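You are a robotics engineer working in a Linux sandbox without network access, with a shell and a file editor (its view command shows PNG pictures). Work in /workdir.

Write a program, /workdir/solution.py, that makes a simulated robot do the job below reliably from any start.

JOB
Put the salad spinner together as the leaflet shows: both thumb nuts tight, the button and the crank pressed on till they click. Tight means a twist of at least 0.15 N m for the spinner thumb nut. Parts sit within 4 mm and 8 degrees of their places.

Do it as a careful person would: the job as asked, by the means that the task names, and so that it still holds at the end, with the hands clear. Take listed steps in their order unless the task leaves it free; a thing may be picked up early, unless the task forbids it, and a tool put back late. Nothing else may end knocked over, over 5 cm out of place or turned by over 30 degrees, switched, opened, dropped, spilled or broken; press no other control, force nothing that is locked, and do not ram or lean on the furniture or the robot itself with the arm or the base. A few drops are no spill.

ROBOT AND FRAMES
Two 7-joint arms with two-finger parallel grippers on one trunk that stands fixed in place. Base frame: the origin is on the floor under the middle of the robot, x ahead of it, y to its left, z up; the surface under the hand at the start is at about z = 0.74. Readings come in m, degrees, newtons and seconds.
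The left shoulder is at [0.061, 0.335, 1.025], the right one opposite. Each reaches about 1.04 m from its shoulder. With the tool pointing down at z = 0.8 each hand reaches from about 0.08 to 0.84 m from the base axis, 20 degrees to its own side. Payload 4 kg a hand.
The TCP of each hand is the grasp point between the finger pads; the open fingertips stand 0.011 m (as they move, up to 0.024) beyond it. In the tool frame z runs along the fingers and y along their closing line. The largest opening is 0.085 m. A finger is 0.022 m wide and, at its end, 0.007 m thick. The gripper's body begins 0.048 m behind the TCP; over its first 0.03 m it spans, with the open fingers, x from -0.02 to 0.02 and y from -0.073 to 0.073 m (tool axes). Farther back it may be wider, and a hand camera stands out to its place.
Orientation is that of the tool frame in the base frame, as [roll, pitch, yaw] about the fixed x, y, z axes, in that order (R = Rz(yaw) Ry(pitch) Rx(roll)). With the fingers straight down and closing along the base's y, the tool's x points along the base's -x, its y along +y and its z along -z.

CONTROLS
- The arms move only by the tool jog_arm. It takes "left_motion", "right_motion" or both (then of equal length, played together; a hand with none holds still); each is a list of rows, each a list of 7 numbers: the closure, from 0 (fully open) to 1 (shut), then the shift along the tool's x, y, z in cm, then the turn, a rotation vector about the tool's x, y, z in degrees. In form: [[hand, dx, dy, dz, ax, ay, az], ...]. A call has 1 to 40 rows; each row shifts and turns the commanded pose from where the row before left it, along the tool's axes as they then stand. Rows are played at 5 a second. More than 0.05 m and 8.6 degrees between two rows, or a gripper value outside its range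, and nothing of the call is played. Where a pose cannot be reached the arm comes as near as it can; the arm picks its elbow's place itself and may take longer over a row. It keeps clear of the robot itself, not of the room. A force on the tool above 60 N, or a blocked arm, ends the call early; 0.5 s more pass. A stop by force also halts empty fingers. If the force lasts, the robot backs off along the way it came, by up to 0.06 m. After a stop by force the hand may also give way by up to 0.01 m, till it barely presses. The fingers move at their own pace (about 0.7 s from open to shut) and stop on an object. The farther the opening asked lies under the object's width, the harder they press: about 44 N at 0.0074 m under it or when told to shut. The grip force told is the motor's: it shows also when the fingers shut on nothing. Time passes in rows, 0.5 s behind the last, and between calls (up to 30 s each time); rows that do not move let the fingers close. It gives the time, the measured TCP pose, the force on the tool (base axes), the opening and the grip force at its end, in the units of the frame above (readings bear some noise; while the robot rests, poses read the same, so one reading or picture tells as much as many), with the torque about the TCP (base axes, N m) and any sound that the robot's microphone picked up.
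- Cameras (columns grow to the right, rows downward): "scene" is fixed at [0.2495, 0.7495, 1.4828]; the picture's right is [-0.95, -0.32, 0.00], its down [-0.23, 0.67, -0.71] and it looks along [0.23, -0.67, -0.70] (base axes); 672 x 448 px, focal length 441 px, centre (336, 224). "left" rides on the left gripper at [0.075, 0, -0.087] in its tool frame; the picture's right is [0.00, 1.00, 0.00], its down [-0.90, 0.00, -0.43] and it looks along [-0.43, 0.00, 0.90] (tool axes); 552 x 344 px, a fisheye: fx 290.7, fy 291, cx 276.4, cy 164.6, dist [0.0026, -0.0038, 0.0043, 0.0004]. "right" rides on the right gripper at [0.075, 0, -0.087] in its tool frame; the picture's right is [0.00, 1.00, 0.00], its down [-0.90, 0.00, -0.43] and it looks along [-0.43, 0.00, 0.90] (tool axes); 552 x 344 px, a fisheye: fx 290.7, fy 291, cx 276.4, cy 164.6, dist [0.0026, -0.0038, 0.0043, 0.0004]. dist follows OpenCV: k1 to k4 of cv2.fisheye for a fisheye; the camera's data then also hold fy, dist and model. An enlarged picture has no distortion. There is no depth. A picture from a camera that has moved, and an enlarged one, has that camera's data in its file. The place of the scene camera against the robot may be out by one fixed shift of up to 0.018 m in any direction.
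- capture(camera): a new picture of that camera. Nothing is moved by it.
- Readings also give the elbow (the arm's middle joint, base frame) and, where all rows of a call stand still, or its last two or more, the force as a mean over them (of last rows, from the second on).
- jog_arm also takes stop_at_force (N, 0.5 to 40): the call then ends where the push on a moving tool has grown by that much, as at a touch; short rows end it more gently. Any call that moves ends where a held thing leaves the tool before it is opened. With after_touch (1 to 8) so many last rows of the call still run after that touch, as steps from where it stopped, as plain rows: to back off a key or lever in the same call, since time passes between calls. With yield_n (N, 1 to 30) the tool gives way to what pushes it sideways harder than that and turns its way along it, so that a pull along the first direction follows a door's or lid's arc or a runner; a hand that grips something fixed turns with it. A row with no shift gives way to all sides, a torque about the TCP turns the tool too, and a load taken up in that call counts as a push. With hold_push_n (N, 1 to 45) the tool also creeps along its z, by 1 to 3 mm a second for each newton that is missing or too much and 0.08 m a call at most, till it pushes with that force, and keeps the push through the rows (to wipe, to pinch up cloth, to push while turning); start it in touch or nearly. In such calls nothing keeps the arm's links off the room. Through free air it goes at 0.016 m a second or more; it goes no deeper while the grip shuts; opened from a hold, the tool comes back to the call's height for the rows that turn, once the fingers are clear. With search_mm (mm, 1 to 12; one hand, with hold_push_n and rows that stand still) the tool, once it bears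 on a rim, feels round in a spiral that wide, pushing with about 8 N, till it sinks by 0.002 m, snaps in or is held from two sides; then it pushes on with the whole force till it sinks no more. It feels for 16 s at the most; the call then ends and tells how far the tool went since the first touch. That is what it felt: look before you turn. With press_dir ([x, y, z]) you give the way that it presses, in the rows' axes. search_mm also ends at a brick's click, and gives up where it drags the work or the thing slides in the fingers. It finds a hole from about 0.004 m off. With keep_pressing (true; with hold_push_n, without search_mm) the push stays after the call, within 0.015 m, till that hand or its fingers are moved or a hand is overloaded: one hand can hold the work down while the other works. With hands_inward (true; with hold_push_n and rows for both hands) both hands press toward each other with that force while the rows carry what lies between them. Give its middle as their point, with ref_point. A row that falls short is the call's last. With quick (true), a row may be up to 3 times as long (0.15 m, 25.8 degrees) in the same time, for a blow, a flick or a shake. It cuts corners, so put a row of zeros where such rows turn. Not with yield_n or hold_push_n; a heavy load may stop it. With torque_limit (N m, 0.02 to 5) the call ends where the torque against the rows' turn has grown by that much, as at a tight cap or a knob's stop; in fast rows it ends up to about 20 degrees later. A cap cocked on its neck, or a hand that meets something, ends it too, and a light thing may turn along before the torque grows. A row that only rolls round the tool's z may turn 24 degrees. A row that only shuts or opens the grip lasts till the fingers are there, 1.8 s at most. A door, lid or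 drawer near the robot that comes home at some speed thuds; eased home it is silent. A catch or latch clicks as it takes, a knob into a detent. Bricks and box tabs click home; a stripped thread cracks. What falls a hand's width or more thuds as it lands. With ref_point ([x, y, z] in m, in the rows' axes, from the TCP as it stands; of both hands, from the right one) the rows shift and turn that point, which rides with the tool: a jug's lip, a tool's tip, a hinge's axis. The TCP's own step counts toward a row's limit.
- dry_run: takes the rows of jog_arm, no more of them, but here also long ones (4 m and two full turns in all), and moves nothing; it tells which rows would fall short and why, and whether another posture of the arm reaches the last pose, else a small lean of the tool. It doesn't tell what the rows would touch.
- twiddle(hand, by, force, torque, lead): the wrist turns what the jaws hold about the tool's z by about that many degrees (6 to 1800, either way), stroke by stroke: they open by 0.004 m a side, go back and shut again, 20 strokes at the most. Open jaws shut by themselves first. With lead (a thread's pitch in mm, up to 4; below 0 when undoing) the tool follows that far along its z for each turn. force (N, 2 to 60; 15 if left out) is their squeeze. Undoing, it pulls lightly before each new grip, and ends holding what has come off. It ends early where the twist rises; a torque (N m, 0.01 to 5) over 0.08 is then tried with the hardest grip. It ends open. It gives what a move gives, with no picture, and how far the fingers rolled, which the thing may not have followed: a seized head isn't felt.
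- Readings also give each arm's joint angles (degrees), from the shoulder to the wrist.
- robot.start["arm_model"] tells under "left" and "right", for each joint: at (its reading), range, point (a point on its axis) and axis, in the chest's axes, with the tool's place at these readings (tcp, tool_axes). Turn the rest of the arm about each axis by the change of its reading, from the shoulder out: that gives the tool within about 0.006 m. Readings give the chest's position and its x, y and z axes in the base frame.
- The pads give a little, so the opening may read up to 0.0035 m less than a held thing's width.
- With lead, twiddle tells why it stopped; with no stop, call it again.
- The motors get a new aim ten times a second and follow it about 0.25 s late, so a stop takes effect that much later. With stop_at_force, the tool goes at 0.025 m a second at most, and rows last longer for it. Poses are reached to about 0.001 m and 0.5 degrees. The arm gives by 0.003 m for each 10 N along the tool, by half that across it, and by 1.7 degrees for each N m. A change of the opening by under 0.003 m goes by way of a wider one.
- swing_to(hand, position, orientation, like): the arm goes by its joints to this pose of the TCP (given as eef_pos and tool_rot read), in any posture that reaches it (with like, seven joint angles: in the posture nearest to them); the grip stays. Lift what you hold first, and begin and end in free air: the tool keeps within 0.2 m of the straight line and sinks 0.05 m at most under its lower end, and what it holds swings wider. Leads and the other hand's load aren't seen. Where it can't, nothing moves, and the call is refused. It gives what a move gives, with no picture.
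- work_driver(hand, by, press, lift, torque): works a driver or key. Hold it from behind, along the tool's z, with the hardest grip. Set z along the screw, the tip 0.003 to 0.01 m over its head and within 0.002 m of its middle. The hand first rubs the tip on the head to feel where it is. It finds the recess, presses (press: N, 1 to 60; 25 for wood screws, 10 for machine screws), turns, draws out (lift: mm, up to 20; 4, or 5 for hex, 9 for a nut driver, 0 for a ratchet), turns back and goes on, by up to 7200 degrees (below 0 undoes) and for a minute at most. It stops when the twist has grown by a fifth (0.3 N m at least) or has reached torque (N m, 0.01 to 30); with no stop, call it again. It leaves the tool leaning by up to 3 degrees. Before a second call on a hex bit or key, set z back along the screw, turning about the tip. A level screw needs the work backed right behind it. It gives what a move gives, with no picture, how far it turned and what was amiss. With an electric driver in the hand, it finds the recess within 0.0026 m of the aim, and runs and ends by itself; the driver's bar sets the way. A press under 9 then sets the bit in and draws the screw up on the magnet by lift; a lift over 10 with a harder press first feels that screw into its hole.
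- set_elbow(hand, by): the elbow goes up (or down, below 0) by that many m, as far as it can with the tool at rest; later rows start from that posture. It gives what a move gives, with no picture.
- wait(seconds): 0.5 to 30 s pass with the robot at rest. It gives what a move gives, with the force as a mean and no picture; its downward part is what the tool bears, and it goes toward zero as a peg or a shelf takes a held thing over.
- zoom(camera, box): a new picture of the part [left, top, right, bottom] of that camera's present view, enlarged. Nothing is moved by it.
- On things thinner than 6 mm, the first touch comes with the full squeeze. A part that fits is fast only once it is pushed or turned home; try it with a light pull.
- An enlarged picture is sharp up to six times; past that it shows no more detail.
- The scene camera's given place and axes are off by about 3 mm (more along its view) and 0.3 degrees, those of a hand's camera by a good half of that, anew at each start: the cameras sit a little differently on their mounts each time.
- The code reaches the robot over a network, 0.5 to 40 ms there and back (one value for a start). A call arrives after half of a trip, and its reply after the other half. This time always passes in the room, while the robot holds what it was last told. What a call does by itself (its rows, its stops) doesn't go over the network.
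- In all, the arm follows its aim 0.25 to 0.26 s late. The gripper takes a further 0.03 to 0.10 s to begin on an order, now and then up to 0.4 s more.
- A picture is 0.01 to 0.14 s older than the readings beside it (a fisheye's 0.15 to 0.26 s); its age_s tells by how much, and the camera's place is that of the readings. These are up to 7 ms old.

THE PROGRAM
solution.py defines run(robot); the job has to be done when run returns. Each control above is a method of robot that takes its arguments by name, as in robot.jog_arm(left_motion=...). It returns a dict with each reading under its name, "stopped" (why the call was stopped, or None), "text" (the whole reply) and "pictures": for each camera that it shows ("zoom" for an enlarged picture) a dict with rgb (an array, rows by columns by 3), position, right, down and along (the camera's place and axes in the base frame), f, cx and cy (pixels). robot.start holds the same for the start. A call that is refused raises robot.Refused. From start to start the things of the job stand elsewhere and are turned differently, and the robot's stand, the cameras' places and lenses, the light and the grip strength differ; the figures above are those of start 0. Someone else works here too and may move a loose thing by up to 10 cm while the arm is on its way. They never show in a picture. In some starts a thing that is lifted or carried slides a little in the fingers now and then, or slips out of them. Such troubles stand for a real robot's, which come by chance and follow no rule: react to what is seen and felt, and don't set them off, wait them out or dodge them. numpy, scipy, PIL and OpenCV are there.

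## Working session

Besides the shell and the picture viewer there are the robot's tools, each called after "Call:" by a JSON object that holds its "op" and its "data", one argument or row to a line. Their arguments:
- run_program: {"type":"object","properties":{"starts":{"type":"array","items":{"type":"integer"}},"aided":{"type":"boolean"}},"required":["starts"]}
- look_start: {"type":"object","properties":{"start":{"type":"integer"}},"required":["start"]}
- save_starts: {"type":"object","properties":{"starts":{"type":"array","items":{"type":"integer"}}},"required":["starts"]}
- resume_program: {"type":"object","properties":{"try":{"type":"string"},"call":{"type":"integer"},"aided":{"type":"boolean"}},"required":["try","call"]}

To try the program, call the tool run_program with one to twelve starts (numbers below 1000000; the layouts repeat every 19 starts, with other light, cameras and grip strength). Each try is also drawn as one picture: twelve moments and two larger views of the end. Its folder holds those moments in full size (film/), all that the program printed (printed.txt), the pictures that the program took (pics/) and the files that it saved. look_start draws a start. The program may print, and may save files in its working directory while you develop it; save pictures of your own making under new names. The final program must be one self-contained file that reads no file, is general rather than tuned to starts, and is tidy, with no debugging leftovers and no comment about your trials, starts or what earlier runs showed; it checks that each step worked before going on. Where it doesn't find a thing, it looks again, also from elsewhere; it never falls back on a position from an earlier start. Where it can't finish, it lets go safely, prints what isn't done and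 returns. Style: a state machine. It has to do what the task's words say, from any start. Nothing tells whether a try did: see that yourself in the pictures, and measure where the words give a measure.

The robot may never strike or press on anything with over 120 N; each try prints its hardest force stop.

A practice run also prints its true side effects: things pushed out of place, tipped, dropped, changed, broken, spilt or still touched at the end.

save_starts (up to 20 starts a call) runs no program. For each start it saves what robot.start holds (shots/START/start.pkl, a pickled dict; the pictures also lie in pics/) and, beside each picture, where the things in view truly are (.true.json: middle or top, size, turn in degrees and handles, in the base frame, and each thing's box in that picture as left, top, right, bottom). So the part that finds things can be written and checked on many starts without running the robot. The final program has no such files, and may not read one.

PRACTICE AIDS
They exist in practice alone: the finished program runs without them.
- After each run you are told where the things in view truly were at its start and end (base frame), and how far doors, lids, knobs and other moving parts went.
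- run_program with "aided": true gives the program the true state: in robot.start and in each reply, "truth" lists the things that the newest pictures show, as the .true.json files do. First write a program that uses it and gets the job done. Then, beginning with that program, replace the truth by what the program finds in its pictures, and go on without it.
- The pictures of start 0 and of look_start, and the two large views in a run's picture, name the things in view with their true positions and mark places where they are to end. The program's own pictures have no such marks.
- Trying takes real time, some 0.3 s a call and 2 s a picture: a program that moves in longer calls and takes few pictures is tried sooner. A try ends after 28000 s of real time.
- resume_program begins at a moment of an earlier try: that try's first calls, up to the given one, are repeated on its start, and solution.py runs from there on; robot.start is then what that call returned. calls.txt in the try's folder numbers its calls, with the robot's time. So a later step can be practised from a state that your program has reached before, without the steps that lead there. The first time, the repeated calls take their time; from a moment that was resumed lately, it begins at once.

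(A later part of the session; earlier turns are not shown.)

View /workdir/m.png

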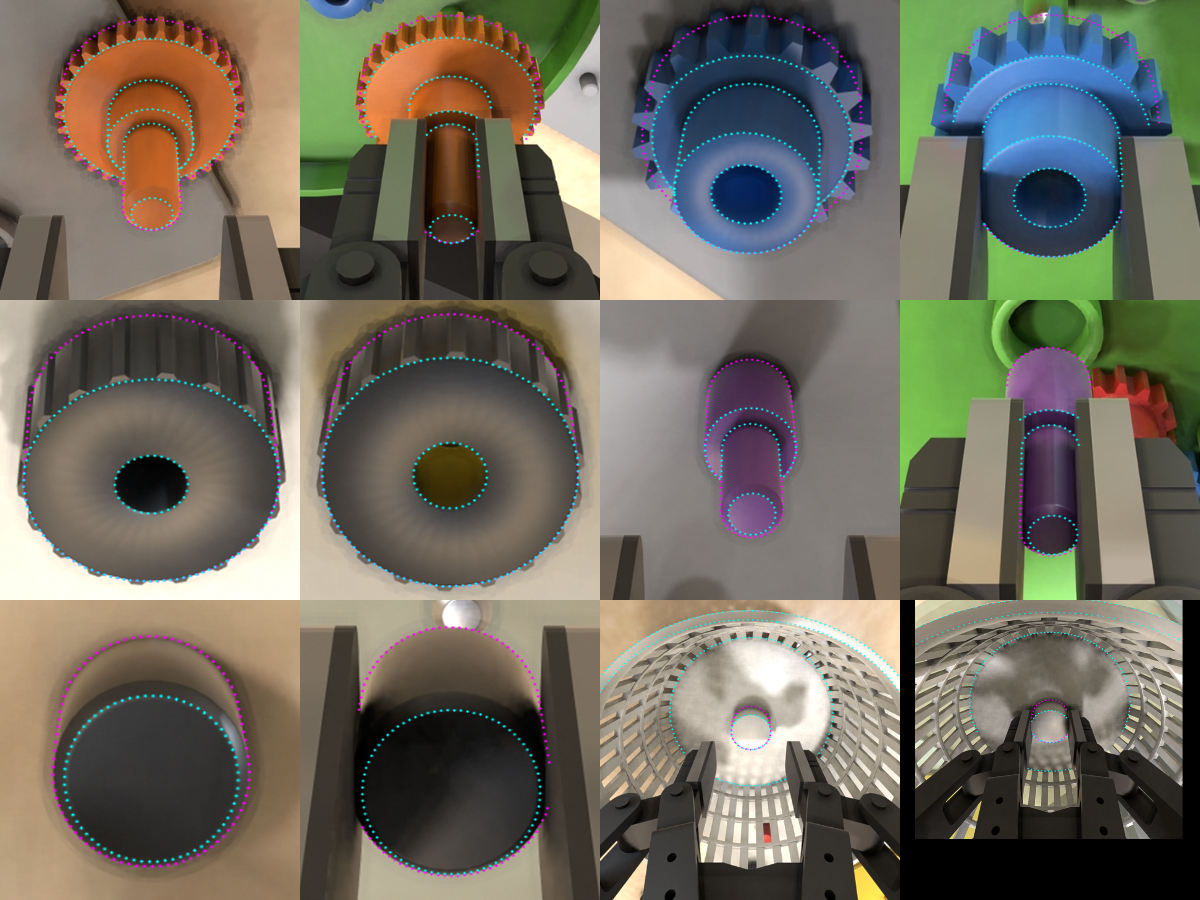

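```bash
cd /workdir/dev; cat > quals.py <<'EOF'
import sys,re,collections,numpy as np
Q=collections.defaultdict(list)
for f in sys.argv[1:]:
    step=''; last=None
    for l in open(f+'/log.txt'):
        if l.startswith('=='): step=l.split()[1]; last=None
        m=re.match(r'\s+(?:best_fit|measure)\[(\w+)\] q([-\d.]+) ([a-z ]+) c',l)
        if m:
            k=(m[1],m[3])
            if m[1]=='examine' and last and last[0]=='examine' and {last[1],m[3]} in ({'pivot bush','thumb nut'},{'red pinion','brake button'}): k=('rival',m[3]); last=None
            else: last=k
            Q[k].append(float(m[2]))
for c in sorted({k[0] for k in Q}):
    print(c+':','; '.join('%s %s'%(k[1].split()[-1] if 'lid' not in k[1] and 'gear' not in k[1] else k[1][:6],'/'.join('%d'%(100*x) for x in (sorted(v)[:2]+[np.median(v)] if c!='rival' else [max(v)]))) for k,v in Q.items() if k[0]==c))
EOF
python3 quals.py ../runs/015_start*; ./seg 015_start2 '== 11 brake button fit' '== 12 crank prepare' | grep -v "gauge_s" | cut -c1-140| sed -n '5,24p'; ./seg 015_start2 '== 12 crank fit' '== 13' | grep -v "gauge_s" | cut -c1-160 | sed -n '5,12p'; grep -n "snap" ../runs/015_start2/log.txt | cut -c1-40,140-
```

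```text
examine: bush 65/69/73; nut 71/73/74; basket 18/68/73; disc 87/93/93; lid 72/80/82; pinion 0/77/82; blue i 76/80/82; orange 80/84/84; plunger 78/84/85; gear c 60/81/70; button 80/80/80; crank 0/83/84
gauge_held: bush 49/75/79; basket 12/12/55; disc 83/83/85; lid 50/87/88; pinion 88/89/90; blue i 87/89/90; orange 60/63/78; plunger 68/74/77; gear c 82/87/88; nut 70/73/76; button 81/83/82; crank 85/86/85
gauge_seat: basket 59/75/75; disc 48/49/66; stud 48/49/57; plunger 44/59/51; orange 26/56/56
gauge_spinner: bowl 69/70/80; bare l 64/65/85; covere 65/65/76
rival: nut 55; bush 49; button 71; pinion 59
screw: nut 73/75/74
sits: bush 61/64/66; basket 57/75/75; disc 83/86/87; lid 70/85/86; pinion 70/73/74; blue i 56/69/73; orange 61/64/64; plunger 57/62/60; gear c 71/83/77; nut 61/66/67; button 64/66/65; crank 77/77
take: bush 75/76/77; basket 60/65/65; disc 86/87/87; lid 80/82/82; pinion 0/81/87; blue i 88/89/90; orange 73/78/79; plunger 81/85/83; gear c 86/91/88; nut 77/78/80; button 82/82; crank 77/77/77
take_aim: bowl 42/43/44; bare l 80/82/85; covere 55/71/71
 #983 1432s l jog_1 [500.3 164.6 926.] yaw107.1 [-1.1 -0.1] F [0. -0.1 0.3] gap16.2/32N 
 #984 1434s l jog_4 s5.0 [500.3 164. 915.7] yaw107.1 [-1. -0.2] F [-0.1 -0.1 0.6] gap16.2/33N 
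 #985 1435s l jog_3 s5.0 [499.7 164.8 910.2] yaw107.2 [-1. -0.2] F [0.3 -0.5 -0.3] gap16.2/32N 
 #986 1438s l jog_15 s5.0 [501.1 164.7 900.8] yaw107.1 [-1. -0.2] F [-0.2 -0.7 -0.2] gap16.2/33N STOP13 the force on the tool 
 #987 1439s l jog_1 [501.1 164.7 900.8] yaw106.6 [-1. -0.2] F [-0.5 0.3 0.3] gap24.1/0N 
 #988 1440s l jog_3 [500.6 164.2 936.9] yaw106.7 [-1.1 -0.3] F [0. 0. 0.6] gap24.1/0N 
== 11 brake button check call 988
 #989 1443s l jog_10 [503.4 216. 1039.4] yaw179.9 [-0. -0.3] F [-0.2 0.2 -0.2] gap24.1/0N 
 #990 1444s l jog_1 [503.4 215.9 1039.] yaw179.9 [-0. -0.3] F [0.2 -0.9 0.6] gap85.3/0N 
 #993 1447s l jog_4 [503.3 63.8 1038.7] yaw180.0 [0.2 0.1] F [1.2 0.3 -0.2] gap85.3/0N 
 [sits] q0.64 brake button c[500.2 162.8 878.5] foot871.5 tilt0.7 yaw-93.0 | err [-0.8 0.8 -0.6] tt 0 yaw -30.0
== 11 brake button press call 995
 #996 1452s l jog_4 [499.7 163.1 930.1] yaw165.3 [-0. 0.2] F [-0.2 0.7 0.1] gap0.0/24N 
 #997 1454s l jog_6 s5.0 [501.3 162.9 913.5] yaw164.8 [-0. 0.2] F [-0.6 -0.4 -0.3] gap0.0/25N 
 #998 1457s l jog_21 s16 [502.2 162.4 908.8] yaw164.7 [0. 0.1] F [-0.2 -0.2 0.8] gap0.0/23N heard: snap STOP14 the force on the tool 
 #999 1458s l jog_3 [501.1 162.1 943.6] yaw164.7 [0. -0.] F [-0.2 0.8 0.1] gap0.0/25N 
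== 11 brake button check call 999
 #1000 1460s l jog_3 [502.4 215. 1040.1] yaw-179.8 [0. -0.] F [-0.2 0.1 0.8] gap0.0/25N 
 #1001 1462s l jog_1 [502.4 214.9 1040.2] yaw-179.8 [0. -0.] F [0.4 -0.3 0.5] gap85.0/0N 
 #1004 1465s l jog_4 [504.1 63.5 1039.7] yaw-179.8 [0.3 -0.2] F [0.4 1.4 -0.6] gap85.0/0N 
 #1088 1654s r jog_1 [506.5 78.4 929.3] yaw-33.2 [5.7 8.5] F [0.4 -0.3 -0.3] gap19.0/32N 
 #1089 1655s r jog_3 s5.0 [505.9 77.7 920.6] yaw-33.2 [5.7 8.5] F [0.5 -0.1 0.8] gap19.0/33N 
 #1090 1656s r jog_3 s5.0 [506.7 78.2 914.4] yaw-33.3 [5.4 8.8] F [0.1 0.1 -0.3] gap19.0/33N 
 #1091 1661s r jog_19 s5.0 [507.4 78.1 898.3] yaw-32.7 [5.4 9.] F [-0.7 0. 5.3] gap19.0/33N heard: snap
 #1092 1662s r jog_6 s5.0 [507.3 78.2 898.4] yaw-32.8 [5.4 8.9] F [-0.6 0.4 1.2] gap19.0/33N STOP6 the force on the tool 
 #1093 1663s r jog_1 [507.3 78.2 898.3] yaw-32.8 [5.4 8.9] F [-0.2 0.5 0.9] gap27.3/0N 
 #1094 1664s r jog_3 [512.6 75.2 932.] yaw-32.8 [5.4 8.9] F [0.8 1. 0.4] gap27.3/0N 
== 12 crank check call 1094
1244:  #998 1457s l jog_21 stop=16 [502.: snap stopped in row 14 (left hand): the force on the tool changed by as much as was asked; the commanded pose now lies on the row's line, as far along as the tool got
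1382:  #1091 1661s r jog_19 stop=5.0 [50eard: snap
```

```bash
cd /workdir/dev; ls -la; wc -l p*.py; cat build.sh; cat p1_geo.py; cat p2_shapes.py
```

```text
total 272
drwxr-xr-x 4 agent agent  4096 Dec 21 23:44 .
drwxr-xr-x 8 agent agent  4096 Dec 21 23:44 ..
-rw-r--r-- 1 agent agent   278 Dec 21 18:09 Cl.pk
-rw-r--r-- 1 agent agent   278 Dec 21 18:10 Cr.pk
drwxr-xr-x 2 agent agent  4096 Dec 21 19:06 __pycache__
-rw-r--r-- 1 agent agent  2506 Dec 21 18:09 ba.py
-rw-r--r-- 1 agent agent  2984 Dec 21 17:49 base0.py
-rwxr-xr-x 1 agent agent   104 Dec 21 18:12 build.sh
-rw-r--r-- 1 agent agent   305 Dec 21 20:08 flt.py
-rw-r--r-- 1 agent agent  6682 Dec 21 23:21 h.py
-rw-r--r-- 1 agent agent  2880 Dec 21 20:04 lib.py
-rw-r--r-- 1 agent agent  1321 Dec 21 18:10 m1.py
-rw-r--r-- 1 agent agent   473 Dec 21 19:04 m2.py
-rw-r--r-- 1 agent agent 11732 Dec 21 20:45 mock.py
drwxr-xr-x 2 agent agent  4096 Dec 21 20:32 old
-rw-r--r-- 1 agent agent  3571 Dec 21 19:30 old_shapes.py
-rw-r--r-- 1 agent agent  6018 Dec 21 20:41 p1_geo.py
-rw-r--r-- 1 agent agent  8520 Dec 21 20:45 p2_shapes.py
-rw-r--r-- 1 agent agent 29316 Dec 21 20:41 p3_vision.py
-rw-r--r-- 1 agent agent  7573 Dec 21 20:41 p4_arm.py
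-rw-r--r-- 1 agent agent 13037 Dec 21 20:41 p5_plan.py
-rw-r--r-- 1 agent agent 28686 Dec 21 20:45 p6_job.py
-rwxr-xr-x 1 agent agent    88 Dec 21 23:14 py
-rw-r--r-- 1 agent agent   837 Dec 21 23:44 quals.py
-rw-r--r-- 1 agent agent  1511 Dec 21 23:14 replay.py
-rwxr-xr-x 1 agent agent   340 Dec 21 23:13 seg
-rw-r--r-- 1 agent agent   470 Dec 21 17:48 t1.py
-rw-r--r-- 1 agent agent  1563 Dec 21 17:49 t2.py
-rw-r--r-- 1 agent agent  1444 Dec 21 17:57 t3.py
-rw-r--r-- 1 agent agent  1340 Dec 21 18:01 t4.py
-rw-r--r-- 1 agent agent   680 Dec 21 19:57 t5.py
-rw-r--r-- 1 agent agent   684 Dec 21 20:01 t6.py
-rw-r--r-- 1 agent agent   869 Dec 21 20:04 t7.py
-rw-r--r-- 1 agent agent   492 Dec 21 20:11 t8.py
-rw-r--r-- 1 agent agent   511 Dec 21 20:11 t9.py
-rw-r--r-- 1 agent agent   767 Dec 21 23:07 times.py
-rw-r--r-- 1 agent agent  2194 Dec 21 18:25 x1.py
-rw-r--r-- 1 agent agent  2343 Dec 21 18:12 x2.py
-rw-r--r-- 1 agent agent  1159 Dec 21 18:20 x3.py
-rw-r--r-- 1 agent agent   970 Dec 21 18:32 x4.py
-rw-r--r-- 1 agent agent  1121 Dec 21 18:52 x5.py
-rw-r--r-- 1 agent agent  2606 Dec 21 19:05 x6.py
-rw-r--r-- 1 agent agent  2615 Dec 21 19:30 x7.py
-rw-r--r-- 1 agent agent  2201 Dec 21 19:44 x8.py
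  180 p1_geo.py
  169 p2_shapes.py
  600 p3_vision.py
  164 p4_arm.py
  266 p5_plan.py
  589 p6_job.py
 1968 total
#!/bin/bash
cd /workdir/dev; cat p[0-9]*.py "$@" > ../solution.py; python3 -m py_compile ../solution.py
"""Puts the salad spinner together as its leaflet shows.

The hand cameras find each part and measure its pose by fitting a model of it to their pictures. The nearer arm
picks it up (and stands it up first if it lies), measures it again in the fingers, and sets it in by touch.
A state machine (class Job) runs these steps, checks each of them and goes back where one did not work.
Lengths are in metres, except in the models of the parts and of the hand, which are in millimetres.
"""
import functools
import itertools
from typing import NamedTuple

import cv2
import numpy as np
from scipy.spatial.transform import Rotation

MM = 0.001
TABLE = 0.74
UP = np.array([0.0, 0.0, 1.0])
DOWN = np.diag([-1.0, 1.0, -1.0])


# ---------------------------------------------------------------- geometry

def unit(v):
    v = np.asarray(v, float)
    return v / (np.linalg.norm(v, axis=-1, keepdims=True) + 1e-12)


def rot(vector):
    """Rotation matrix of a rotation vector (radians)."""
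    return cv2.Rodrigues(np.asarray(vector, float))[0]


def rotvec(R):
    return Rotation.from_matrix(R).as_rotvec()


def about(axis, degrees):
    return rot(unit(axis) * np.radians(degrees))


def frame(R=None, p=(0, 0, 0)):
    T = np.eye(4)
    if R is not None:
        T[:3, :3] = R
    T[:3, 3] = p
    return T


def inv(T):
    return frame(T[:3, :3].T, -T[:3, :3].T @ T[:3, 3])


def apply(T, points):
    return np.asarray(points, float) @ T[:3, :3].T + T[:3, 3]


def shifted(T, by):
    return frame(T[:3, :3], T[:3, 3] + by)


def angle(a, b):
    return float(np.degrees(np.arccos(np.clip(unit(a) @ unit(b), -1, 1))))


def tilt(T):
    return angle(T[:3, 2], UP)


def heading(v):
    return float(np.degrees(np.arctan2(v[1], v[0])))


def wrap(degrees):
    return (degrees + 180) % 360 - 180


def level(degrees):
    return np.array([np.cos(np.radians(degrees)), np.sin(np.radians(degrees)), 0.0])


def swing(a, b):
    """The shortest rotation that takes direction a to direction b."""
    axis = np.cross(a, b)
    if np.linalg.norm(axis) < 1e-9:
        axis = np.cross(a, [0.6, 0.8, 0.1])
    return about(axis, angle(a, b))


def span(a, b):
    """Distance of two points seen from above."""
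    return float(np.hypot(a[0] - b[0], a[1] - b[1]))


def tool_down(yaw):
    return about(UP, yaw) @ DOWN


def circle(radius, z, at=(0, 0), count=48):
    a = np.arange(count) * 2 * np.pi / count
    return np.c_[at[0] + radius * np.cos(a), at[1] + radius * np.sin(a), np.full(count, z)]


class Turned:
    """A body of revolution, given by (radius, height) pairs; with a bore it is a tube."""

    def __init__(self, profile, at=(0, 0), bore=0.0, kind='plain'):
        self.profile = np.array(profile, float) * MM
        self.at, self.bore, self.kind = np.array(at, float) * MM, bore * MM, kind
        self.radius = self.profile[:, 0].max()
        self.low, self.high = self.profile[:, 1].min(), self.profile[:, 1].max()
        count = 96 if self.radius > 0.03 else 32
        self.corners = np.vstack([circle(r, z, self.at, count) for r, z in self.profile])

    def distance(self, P):
        radial = np.hypot(P[:, 0] - self.at[0], P[:, 1] - self.at[1])
        a = radial - np.interp(P[:, 2], self.profile[:, 1], self.profile[:, 0])
        if self.bore:
            a = np.maximum(a, self.bore - radial)
        b = np.maximum(self.low - P[:, 2], P[:, 2] - self.high)
        return np.hypot(np.maximum(a, 0), np.maximum(b, 0)) + np.minimum(np.maximum(a, b), 0)

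    def hides(self, P, eye, margin):
        """Which of the points P this body hides from the eye."""
        d, q = eye - P, P[:, :2] - self.at
        a = (d[:, :2] ** 2).sum(1) + 1e-14
        b = (q * d[:, :2]).sum(1)
        root = b * b - a * ((q * q).sum(1) - (self.radius + margin) ** 2)
        s = np.sqrt(np.maximum(root, 0))
        dz = np.where(np.abs(d[:, 2]) < 1e-9, 1e-9, d[:, 2])
        t0, t1 = (self.low - margin - P[:, 2]) / dz, (self.high + margin - P[:, 2]) / dz
        enter = np.maximum(np.maximum((-b - s) / a, np.minimum(t0, t1)), 0)
        leave = np.minimum(np.minimum((-b + s) / a, np.maximum(t0, t1)), 1)
        return (root > 0) & (enter < leave)

    def skin(self, step):
        """Points on the body's side."""
        heights = np.linspace(self.low, self.high, int((self.high - self.low) / step) + 2)
        count = int(2 * np.pi * self.radius / step) + 6
        return np.vstack([circle(self.radius, z, self.at, count) for z in heights])


class Block:
    """A box, given by its ranges along x, y and z."""
    bore = 0.0

    def __init__(self, xs, ys, zs, kind='plain'):
        self.lo, self.hi = np.sort(np.array([xs, ys, zs], float) * MM, axis=1).T
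        self.kind = kind
        self.corners = np.array([[x, y, z] for x in xs for y in ys for z in zs], float) * MM

    def distance(self, P):
        q = np.maximum(self.lo - P, P - self.hi)

    def hides(self, P, eye, margin):
        d = eye - P
        d = np.where(np.abs(d) < 1e-9, 1e-9, d)
        t0, t1 = (self.lo - margin - P) / d, (self.hi + margin - P) / d
        return np.maximum(np.minimum(t0, t1).max(1), 0) < np.minimum(np.maximum(t0, t1).min(1), 1)

    def skin(self, step):
        """Points on the box's faces."""
        ticks = [np.linspace(a, b, int((b - a) / step) + 2) for a, b in zip(self.lo, self.hi)]
        P = np.stack(np.meshgrid(*ticks), -1).reshape(-1, 3)
        return P[((P == self.lo) | (P == self.hi)).any(1)]


def peg(radius, low, high, chamfer=0.0, **more):
    top = [(radius, high - chamfer), (radius - chamfer, high)] if chamfer else [(radius, high)]
    return Turned([(radius, low)] + top, **more)


def ring(radius, z, at=(0, 0)):
    """A circular edge that shows from above."""
    return circle(radius * MM, z * MM, np.array(at) * MM, 96 if radius > 30 else 32)


def rectangle(xs, ys, z):
    return np.array([(xs[0], ys[0], z), (xs[1], ys[0], z), (xs[1], ys[1], z), (xs[0], ys[1], z)], float) * MM


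# ---------------------------------------------------------------- the parts

class Handle(NamedTuple):
    """An upright stretch of a part that the fingers can close on, and the height for the fingertips on it."""
    width: float
    low: float
    high: float
    tips: float
    at: tuple = (0, 0)
    flat: bool = False


class Shape:
    """A rigid thing. Its frame has the origin in the middle of its foot, and z upward as it sits in the spinner.

    bodies: convex pieces whose outlines show. Their kind is 'plain', 'toothed' (the outline is ragged),
        'white' (not of the thing's colour) or 'faint' (the outline is of no use).
    edges: further edges on its upper side, or on its foot.
    solids: what the hand has to keep clear of, where that differs from the bodies.
    socket: whether a blind hole in the foot is all that tells its two ends apart.
    piece_of: the shapes that it is a piece of.
    """

    def __init__(self, name, colour, bodies, edges=(), solids=None, handles=(), round_=True, socket=False,
                 piece_of=()):
        self.name, self.colour, self.bodies, self.edges = name, colour, bodies, list(edges)
        self.solids = bodies if solids is None else solids
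        self.handles, self.round, self.socket, self.piece_of = handles, round_, socket, (self, *piece_of)
        self.corners = np.vstack([body.corners for body in self.solids + bodies] + self.edges)
        low, high = self.corners.min(0), self.corners.max(0)
        self.height, self.middle = high[2], (low + high) / 2
        self.size = 2 * np.linalg.norm(self.corners - self.middle, axis=1).max()

    def centre(self, T):
        return apply(T, self.middle)

    def lowest(self, T):
        return apply(T, self.corners)[:, 2].min()

    def flipped(self, T):
        return T @ frame(about([1, 0, 0], 180), [0, 0, self.height])


def gear(name, colour, radius, bore):
    bodies = [peg(radius, 0, 7.4, kind='toothed'), peg(7.5, 7.4, 17.3)]
    return Shape(name, colour, bodies, [ring(7.5, 17.3), ring(bore, 17.3), ring(bore, 0)],
                 handles=[Handle(15, 7.4, 17.3, 9)])


STUDS = [(-56, 0), (13, 17)]
LID_PEGS = ([peg(4.5, 10, 30.5, at=at) for at in STUDS] + [peg(3, 30.5, 46, 1, at=at) for at in STUDS]
            + [peg(3, 10, 25.7, 0.6, at=(x, 0)) for x in (22, 54)] + [peg(9.5, 10, 17, at=(-24, 0))])

BOWL = Shape('bowl', None, [peg(2.5, 3, 16, 0.8)], [ring(85, 100), ring(82.2, 100)],
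             [peg(85, 0, 100, bore=82), peg(85, 0, 3), peg(2.5, 0, 16)])
BUSH = Shape('pivot bush', 'dark', [peg(8, 0, 16, 1)], [ring(7, 16), ring(8, 0), ring(3, 0)],
             handles=[Handle(16, 0, 15, 7.5)], socket=True)
BASKET = Shape('basket', None, [peg(14, 2, 17)], [ring(75.5, 78), ring(73, 78)],
               [peg(75.5, 0, 78, bore=72.5), peg(75, 0, 2.5), peg(14, 0, 17)], [Handle(28, 2.5, 17, 6.5)])
DISC = Shape('drive disc', 'yellow', [peg(76.6, 5.8, 8.2), peg(12, 8.2, 17.5), peg(4.5, 17.5, 42, 1.8)],
             solids=[peg(72.5, 0, 6), peg(76.6, 5.8, 8.2), peg(12, 8.2, 17.5), peg(4.5, 17.5, 42)],
             handles=[Handle(9, 17.5, 40, 20)])
LID = Shape('lid', 'green', LID_PEGS, [ring(88, 22), ring(85, 22), ring(7, 17, (-24, 0))],
            LID_PEGS + [peg(88, 7, 22, bore=85), peg(85, 0, 10)],
            [Handle(9, 10, 30.5, 14.5, STUDS[1])], round_=False)
LID_OUTLINE = Shape('lid', 'green', [peg(88, 8, 22)])
PINION = gear('red pinion', 'red', 10.2, 5)
IDLER = gear('blue idler gear', 'blue', 12, 3.55)
CRANK_GEAR = Shape('orange crank gear', 'orange',
                   [peg(20, 0, 7.4, kind='toothed'), peg(9, 7.4, 17), peg(5.5, 17, 40, 1.4)],
                   [ring(9, 17), ring(4.1, 40), ring(3.55, 0)], handles=[Handle(11, 17, 38.5, 21)])
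PLUNGER = Shape('brake plunger', 'purple', [peg(6.5, 0, 17.7), peg(4, 17.7, 36, 1)], [ring(3, 36)],
                handles=[Handle(8, 17.7, 35, 20.5), Handle(13, 0, 17.7, 9)])
COVER = Shape('gear cover', None, [Block((-67, 79), (-26, 26), (0, 23), kind='faint')],
              [rectangle((-67, 79), (-26, 26), 23), ring(4.85, 23, (-24, 0)), ring(6, 23, (54, 0))]
              + [ring(3.65, 23, at) for at in STUDS],
              handles=[Handle(52, 0, 23, 9, (6, 0), flat=True)], round_=False)
NUT = Shape('thumb nut', 'dark', [peg(12.5, 2, 14)], [ring(12.2, 14), ring(3.3, 14), ring(3.3, 0)],
            handles=[Handle(25, 2, 14, 7)])
BUTTON = Shape('brake button', 'red', [peg(8, 0, 14, 1)], [ring(7, 14), ring(8, 0), ring(4.2, 0)],
               handles=[Handle(16, 0, 13, 6)], socket=True)
CRANK = Shape('crank', 'green',
              [peg(9.5, 0, 21.7, 1), Block((7.5, 50), (-6.2, 6.2), (15.8, 20.6)),
               Turned([(5.6, 20.6), (10, 26.4), (10, 43), (7, 46)], at=(43.3, 0), kind='white')],
              handles=[Handle(19, 0, 20.7, 7), Handle(20, 26.4, 43, 28, (43.3, 0))], round_=False)
CRANK_AT_REST = about([0, 1, 0], 21.5)

STUD = Shape('stud', None, [peg(3, 34, 46, 1)], [ring(2, 46)], piece_of=[LID])
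BARE_LID = Shape('bare lid', None, LID_PEGS, LID.edges, round_=False, piece_of=[LID])
COVERED_LID = Shape('covered lid', None, [], LID.edges[:2] + [edge + UP * 10.7 * MM for edge in COVER.edges],
                    round_=False, piece_of=[LID, COVER])

BOARD_PEGS = [peg(3.5, 8, 24, at=(-110, -125)), peg(3, 8, 24, at=(-50, -125)), peg(10, 8, 18, at=(90, -122)),
              peg(5.5, 8, 24, at=(100, 62)), peg(7.5, 8, 24, at=(100, 19))]
BOARD = Shape('board', None, [Block((-150, 150), (-160, 160), (0, 8), kind='faint')],
              [rectangle((-150, 150), (-160, 160), 8)], round_=False)
PEGS = Shape('pegs', None, BOARD_PEGS, round_=False)

LOOKALIKES = {BUSH: NUT, NUT: BUSH, PINION: BUTTON, BUTTON: PINION}


class Step(NamedTuple):
    """One step of the leaflet.

    seat: where the part's foot goes, in the spinner's frame (the bowl's foot, x along the lid's row of gears).
    entry, rest: how far above that the part first meets what it goes on, and where it comes to rest by itself.
    onto: what it goes on, with its place, where that is worth measuring by itself.
    finish: 'screw' or 'press' where setting the part down is not all.
    """
    shape: Shape
    seat: tuple
    entry: float
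    rest: float = 0.0
    onto: tuple = None
    finish: str = None
    turn: float = 0.0

    def pose(self, spinner):
        return spinner @ frame(about(UP, self.turn), np.array(self.seat) * MM)


LID_HEIGHT = 93
STEPS = [
    Step(BUSH, (0, 0, 4), 12),
    Step(BASKET, (0, 0, 7), 13),
    Step(DISC, (0, 0, 79), 7, onto=(BASKET, (0, 0, 7))),
    Step(LID, (0, 0, LID_HEIGHT), 21, onto=(DISC, (0, 0, 79))),
    Step(PINION, (0, 0, 103), 18, onto=(DISC, (0, 0, 79))),
    Step(IDLER, (22, 0, 103), 16),
    Step(CRANK_GEAR, (54, 0, 103), 16),
    Step(PLUNGER, (-24, 0, 103), 7),
    Step(COVER, (0, 0, 103.7), 19),
    *(Step(NUT, (*at, 127), 12, 6, (STUD, (*at, LID_HEIGHT)), 'screw') for at in STUDS),
    Step(BUTTON, (-24, 0, 131), 8, 1.3, (PLUNGER, (-24, 0, 103)), 'press'),
    Step(CRANK, (54, 0, 128.5), 14.5, 3.8, (CRANK_GEAR, (54, 0, 103)), 'press', -90),
]


def finger_blocks(gap):
    """The two fingers with their links, in the tool's frame (gap in metres)."""
    h, t = gap / MM / 2, reach_of_tips(gap) / MM
    blocks = []
    for s in (-1, 1):
        blocks += [Block((-11, 11), (s * h, s * (h + 7)), (t - 37.5, t)),
                   Block((-9, 9), (s * (h + 7), s * (h + 14)), (t - 37.5, t - 7)),
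                   Block((-14, 14), (s * (h + 1), s * (h + 22)), (t - 52, t - 30)),
                   Block((-20, 20), (s * (h + 1), s * (h + 34)), (t - 62, t - 41)),
                   Block((-20, 20), (0, s * (64 + h / 4.5)), (-95, -48))]
    return blocks


def reach_of_tips(gap):
    """How far the fingertips stand beyond the TCP at an opening."""
    return float(np.interp(gap, [0, 0.025, 0.0425, 0.059, 0.073, 0.085], [24, 23.8, 22, 18.9, 15, 10.6])) * MM


WRIST_SKIN = np.vstack([peg(39, -150, -78).skin(0.015), peg(48, -330, -150).skin(0.025),
                        Block((57, 94), (-16, 16), (-106, -72)).skin(0.008),
                        Block((40, 85), (-48, 48), (-185, -145)).skin(0.025)])


@functools.lru_cache(None)
def hand_skin(shut, opened):
    """Points all over the hand (in the tool's frame) as it works between two openings, and a margin for each."""
    blocks = zip(finger_blocks(opened) + finger_blocks(shut)[::5], [2.5, 3.5, 5, 7, 10] * 2 + [2.5] * 2)
    P = np.vstack([block.skin(step * MM) for block, step in blocks] + [WRIST_SKIN])
    return P, np.clip(0.0065 - 0.06 * P[:, 2], 0.005, 0.02)
```

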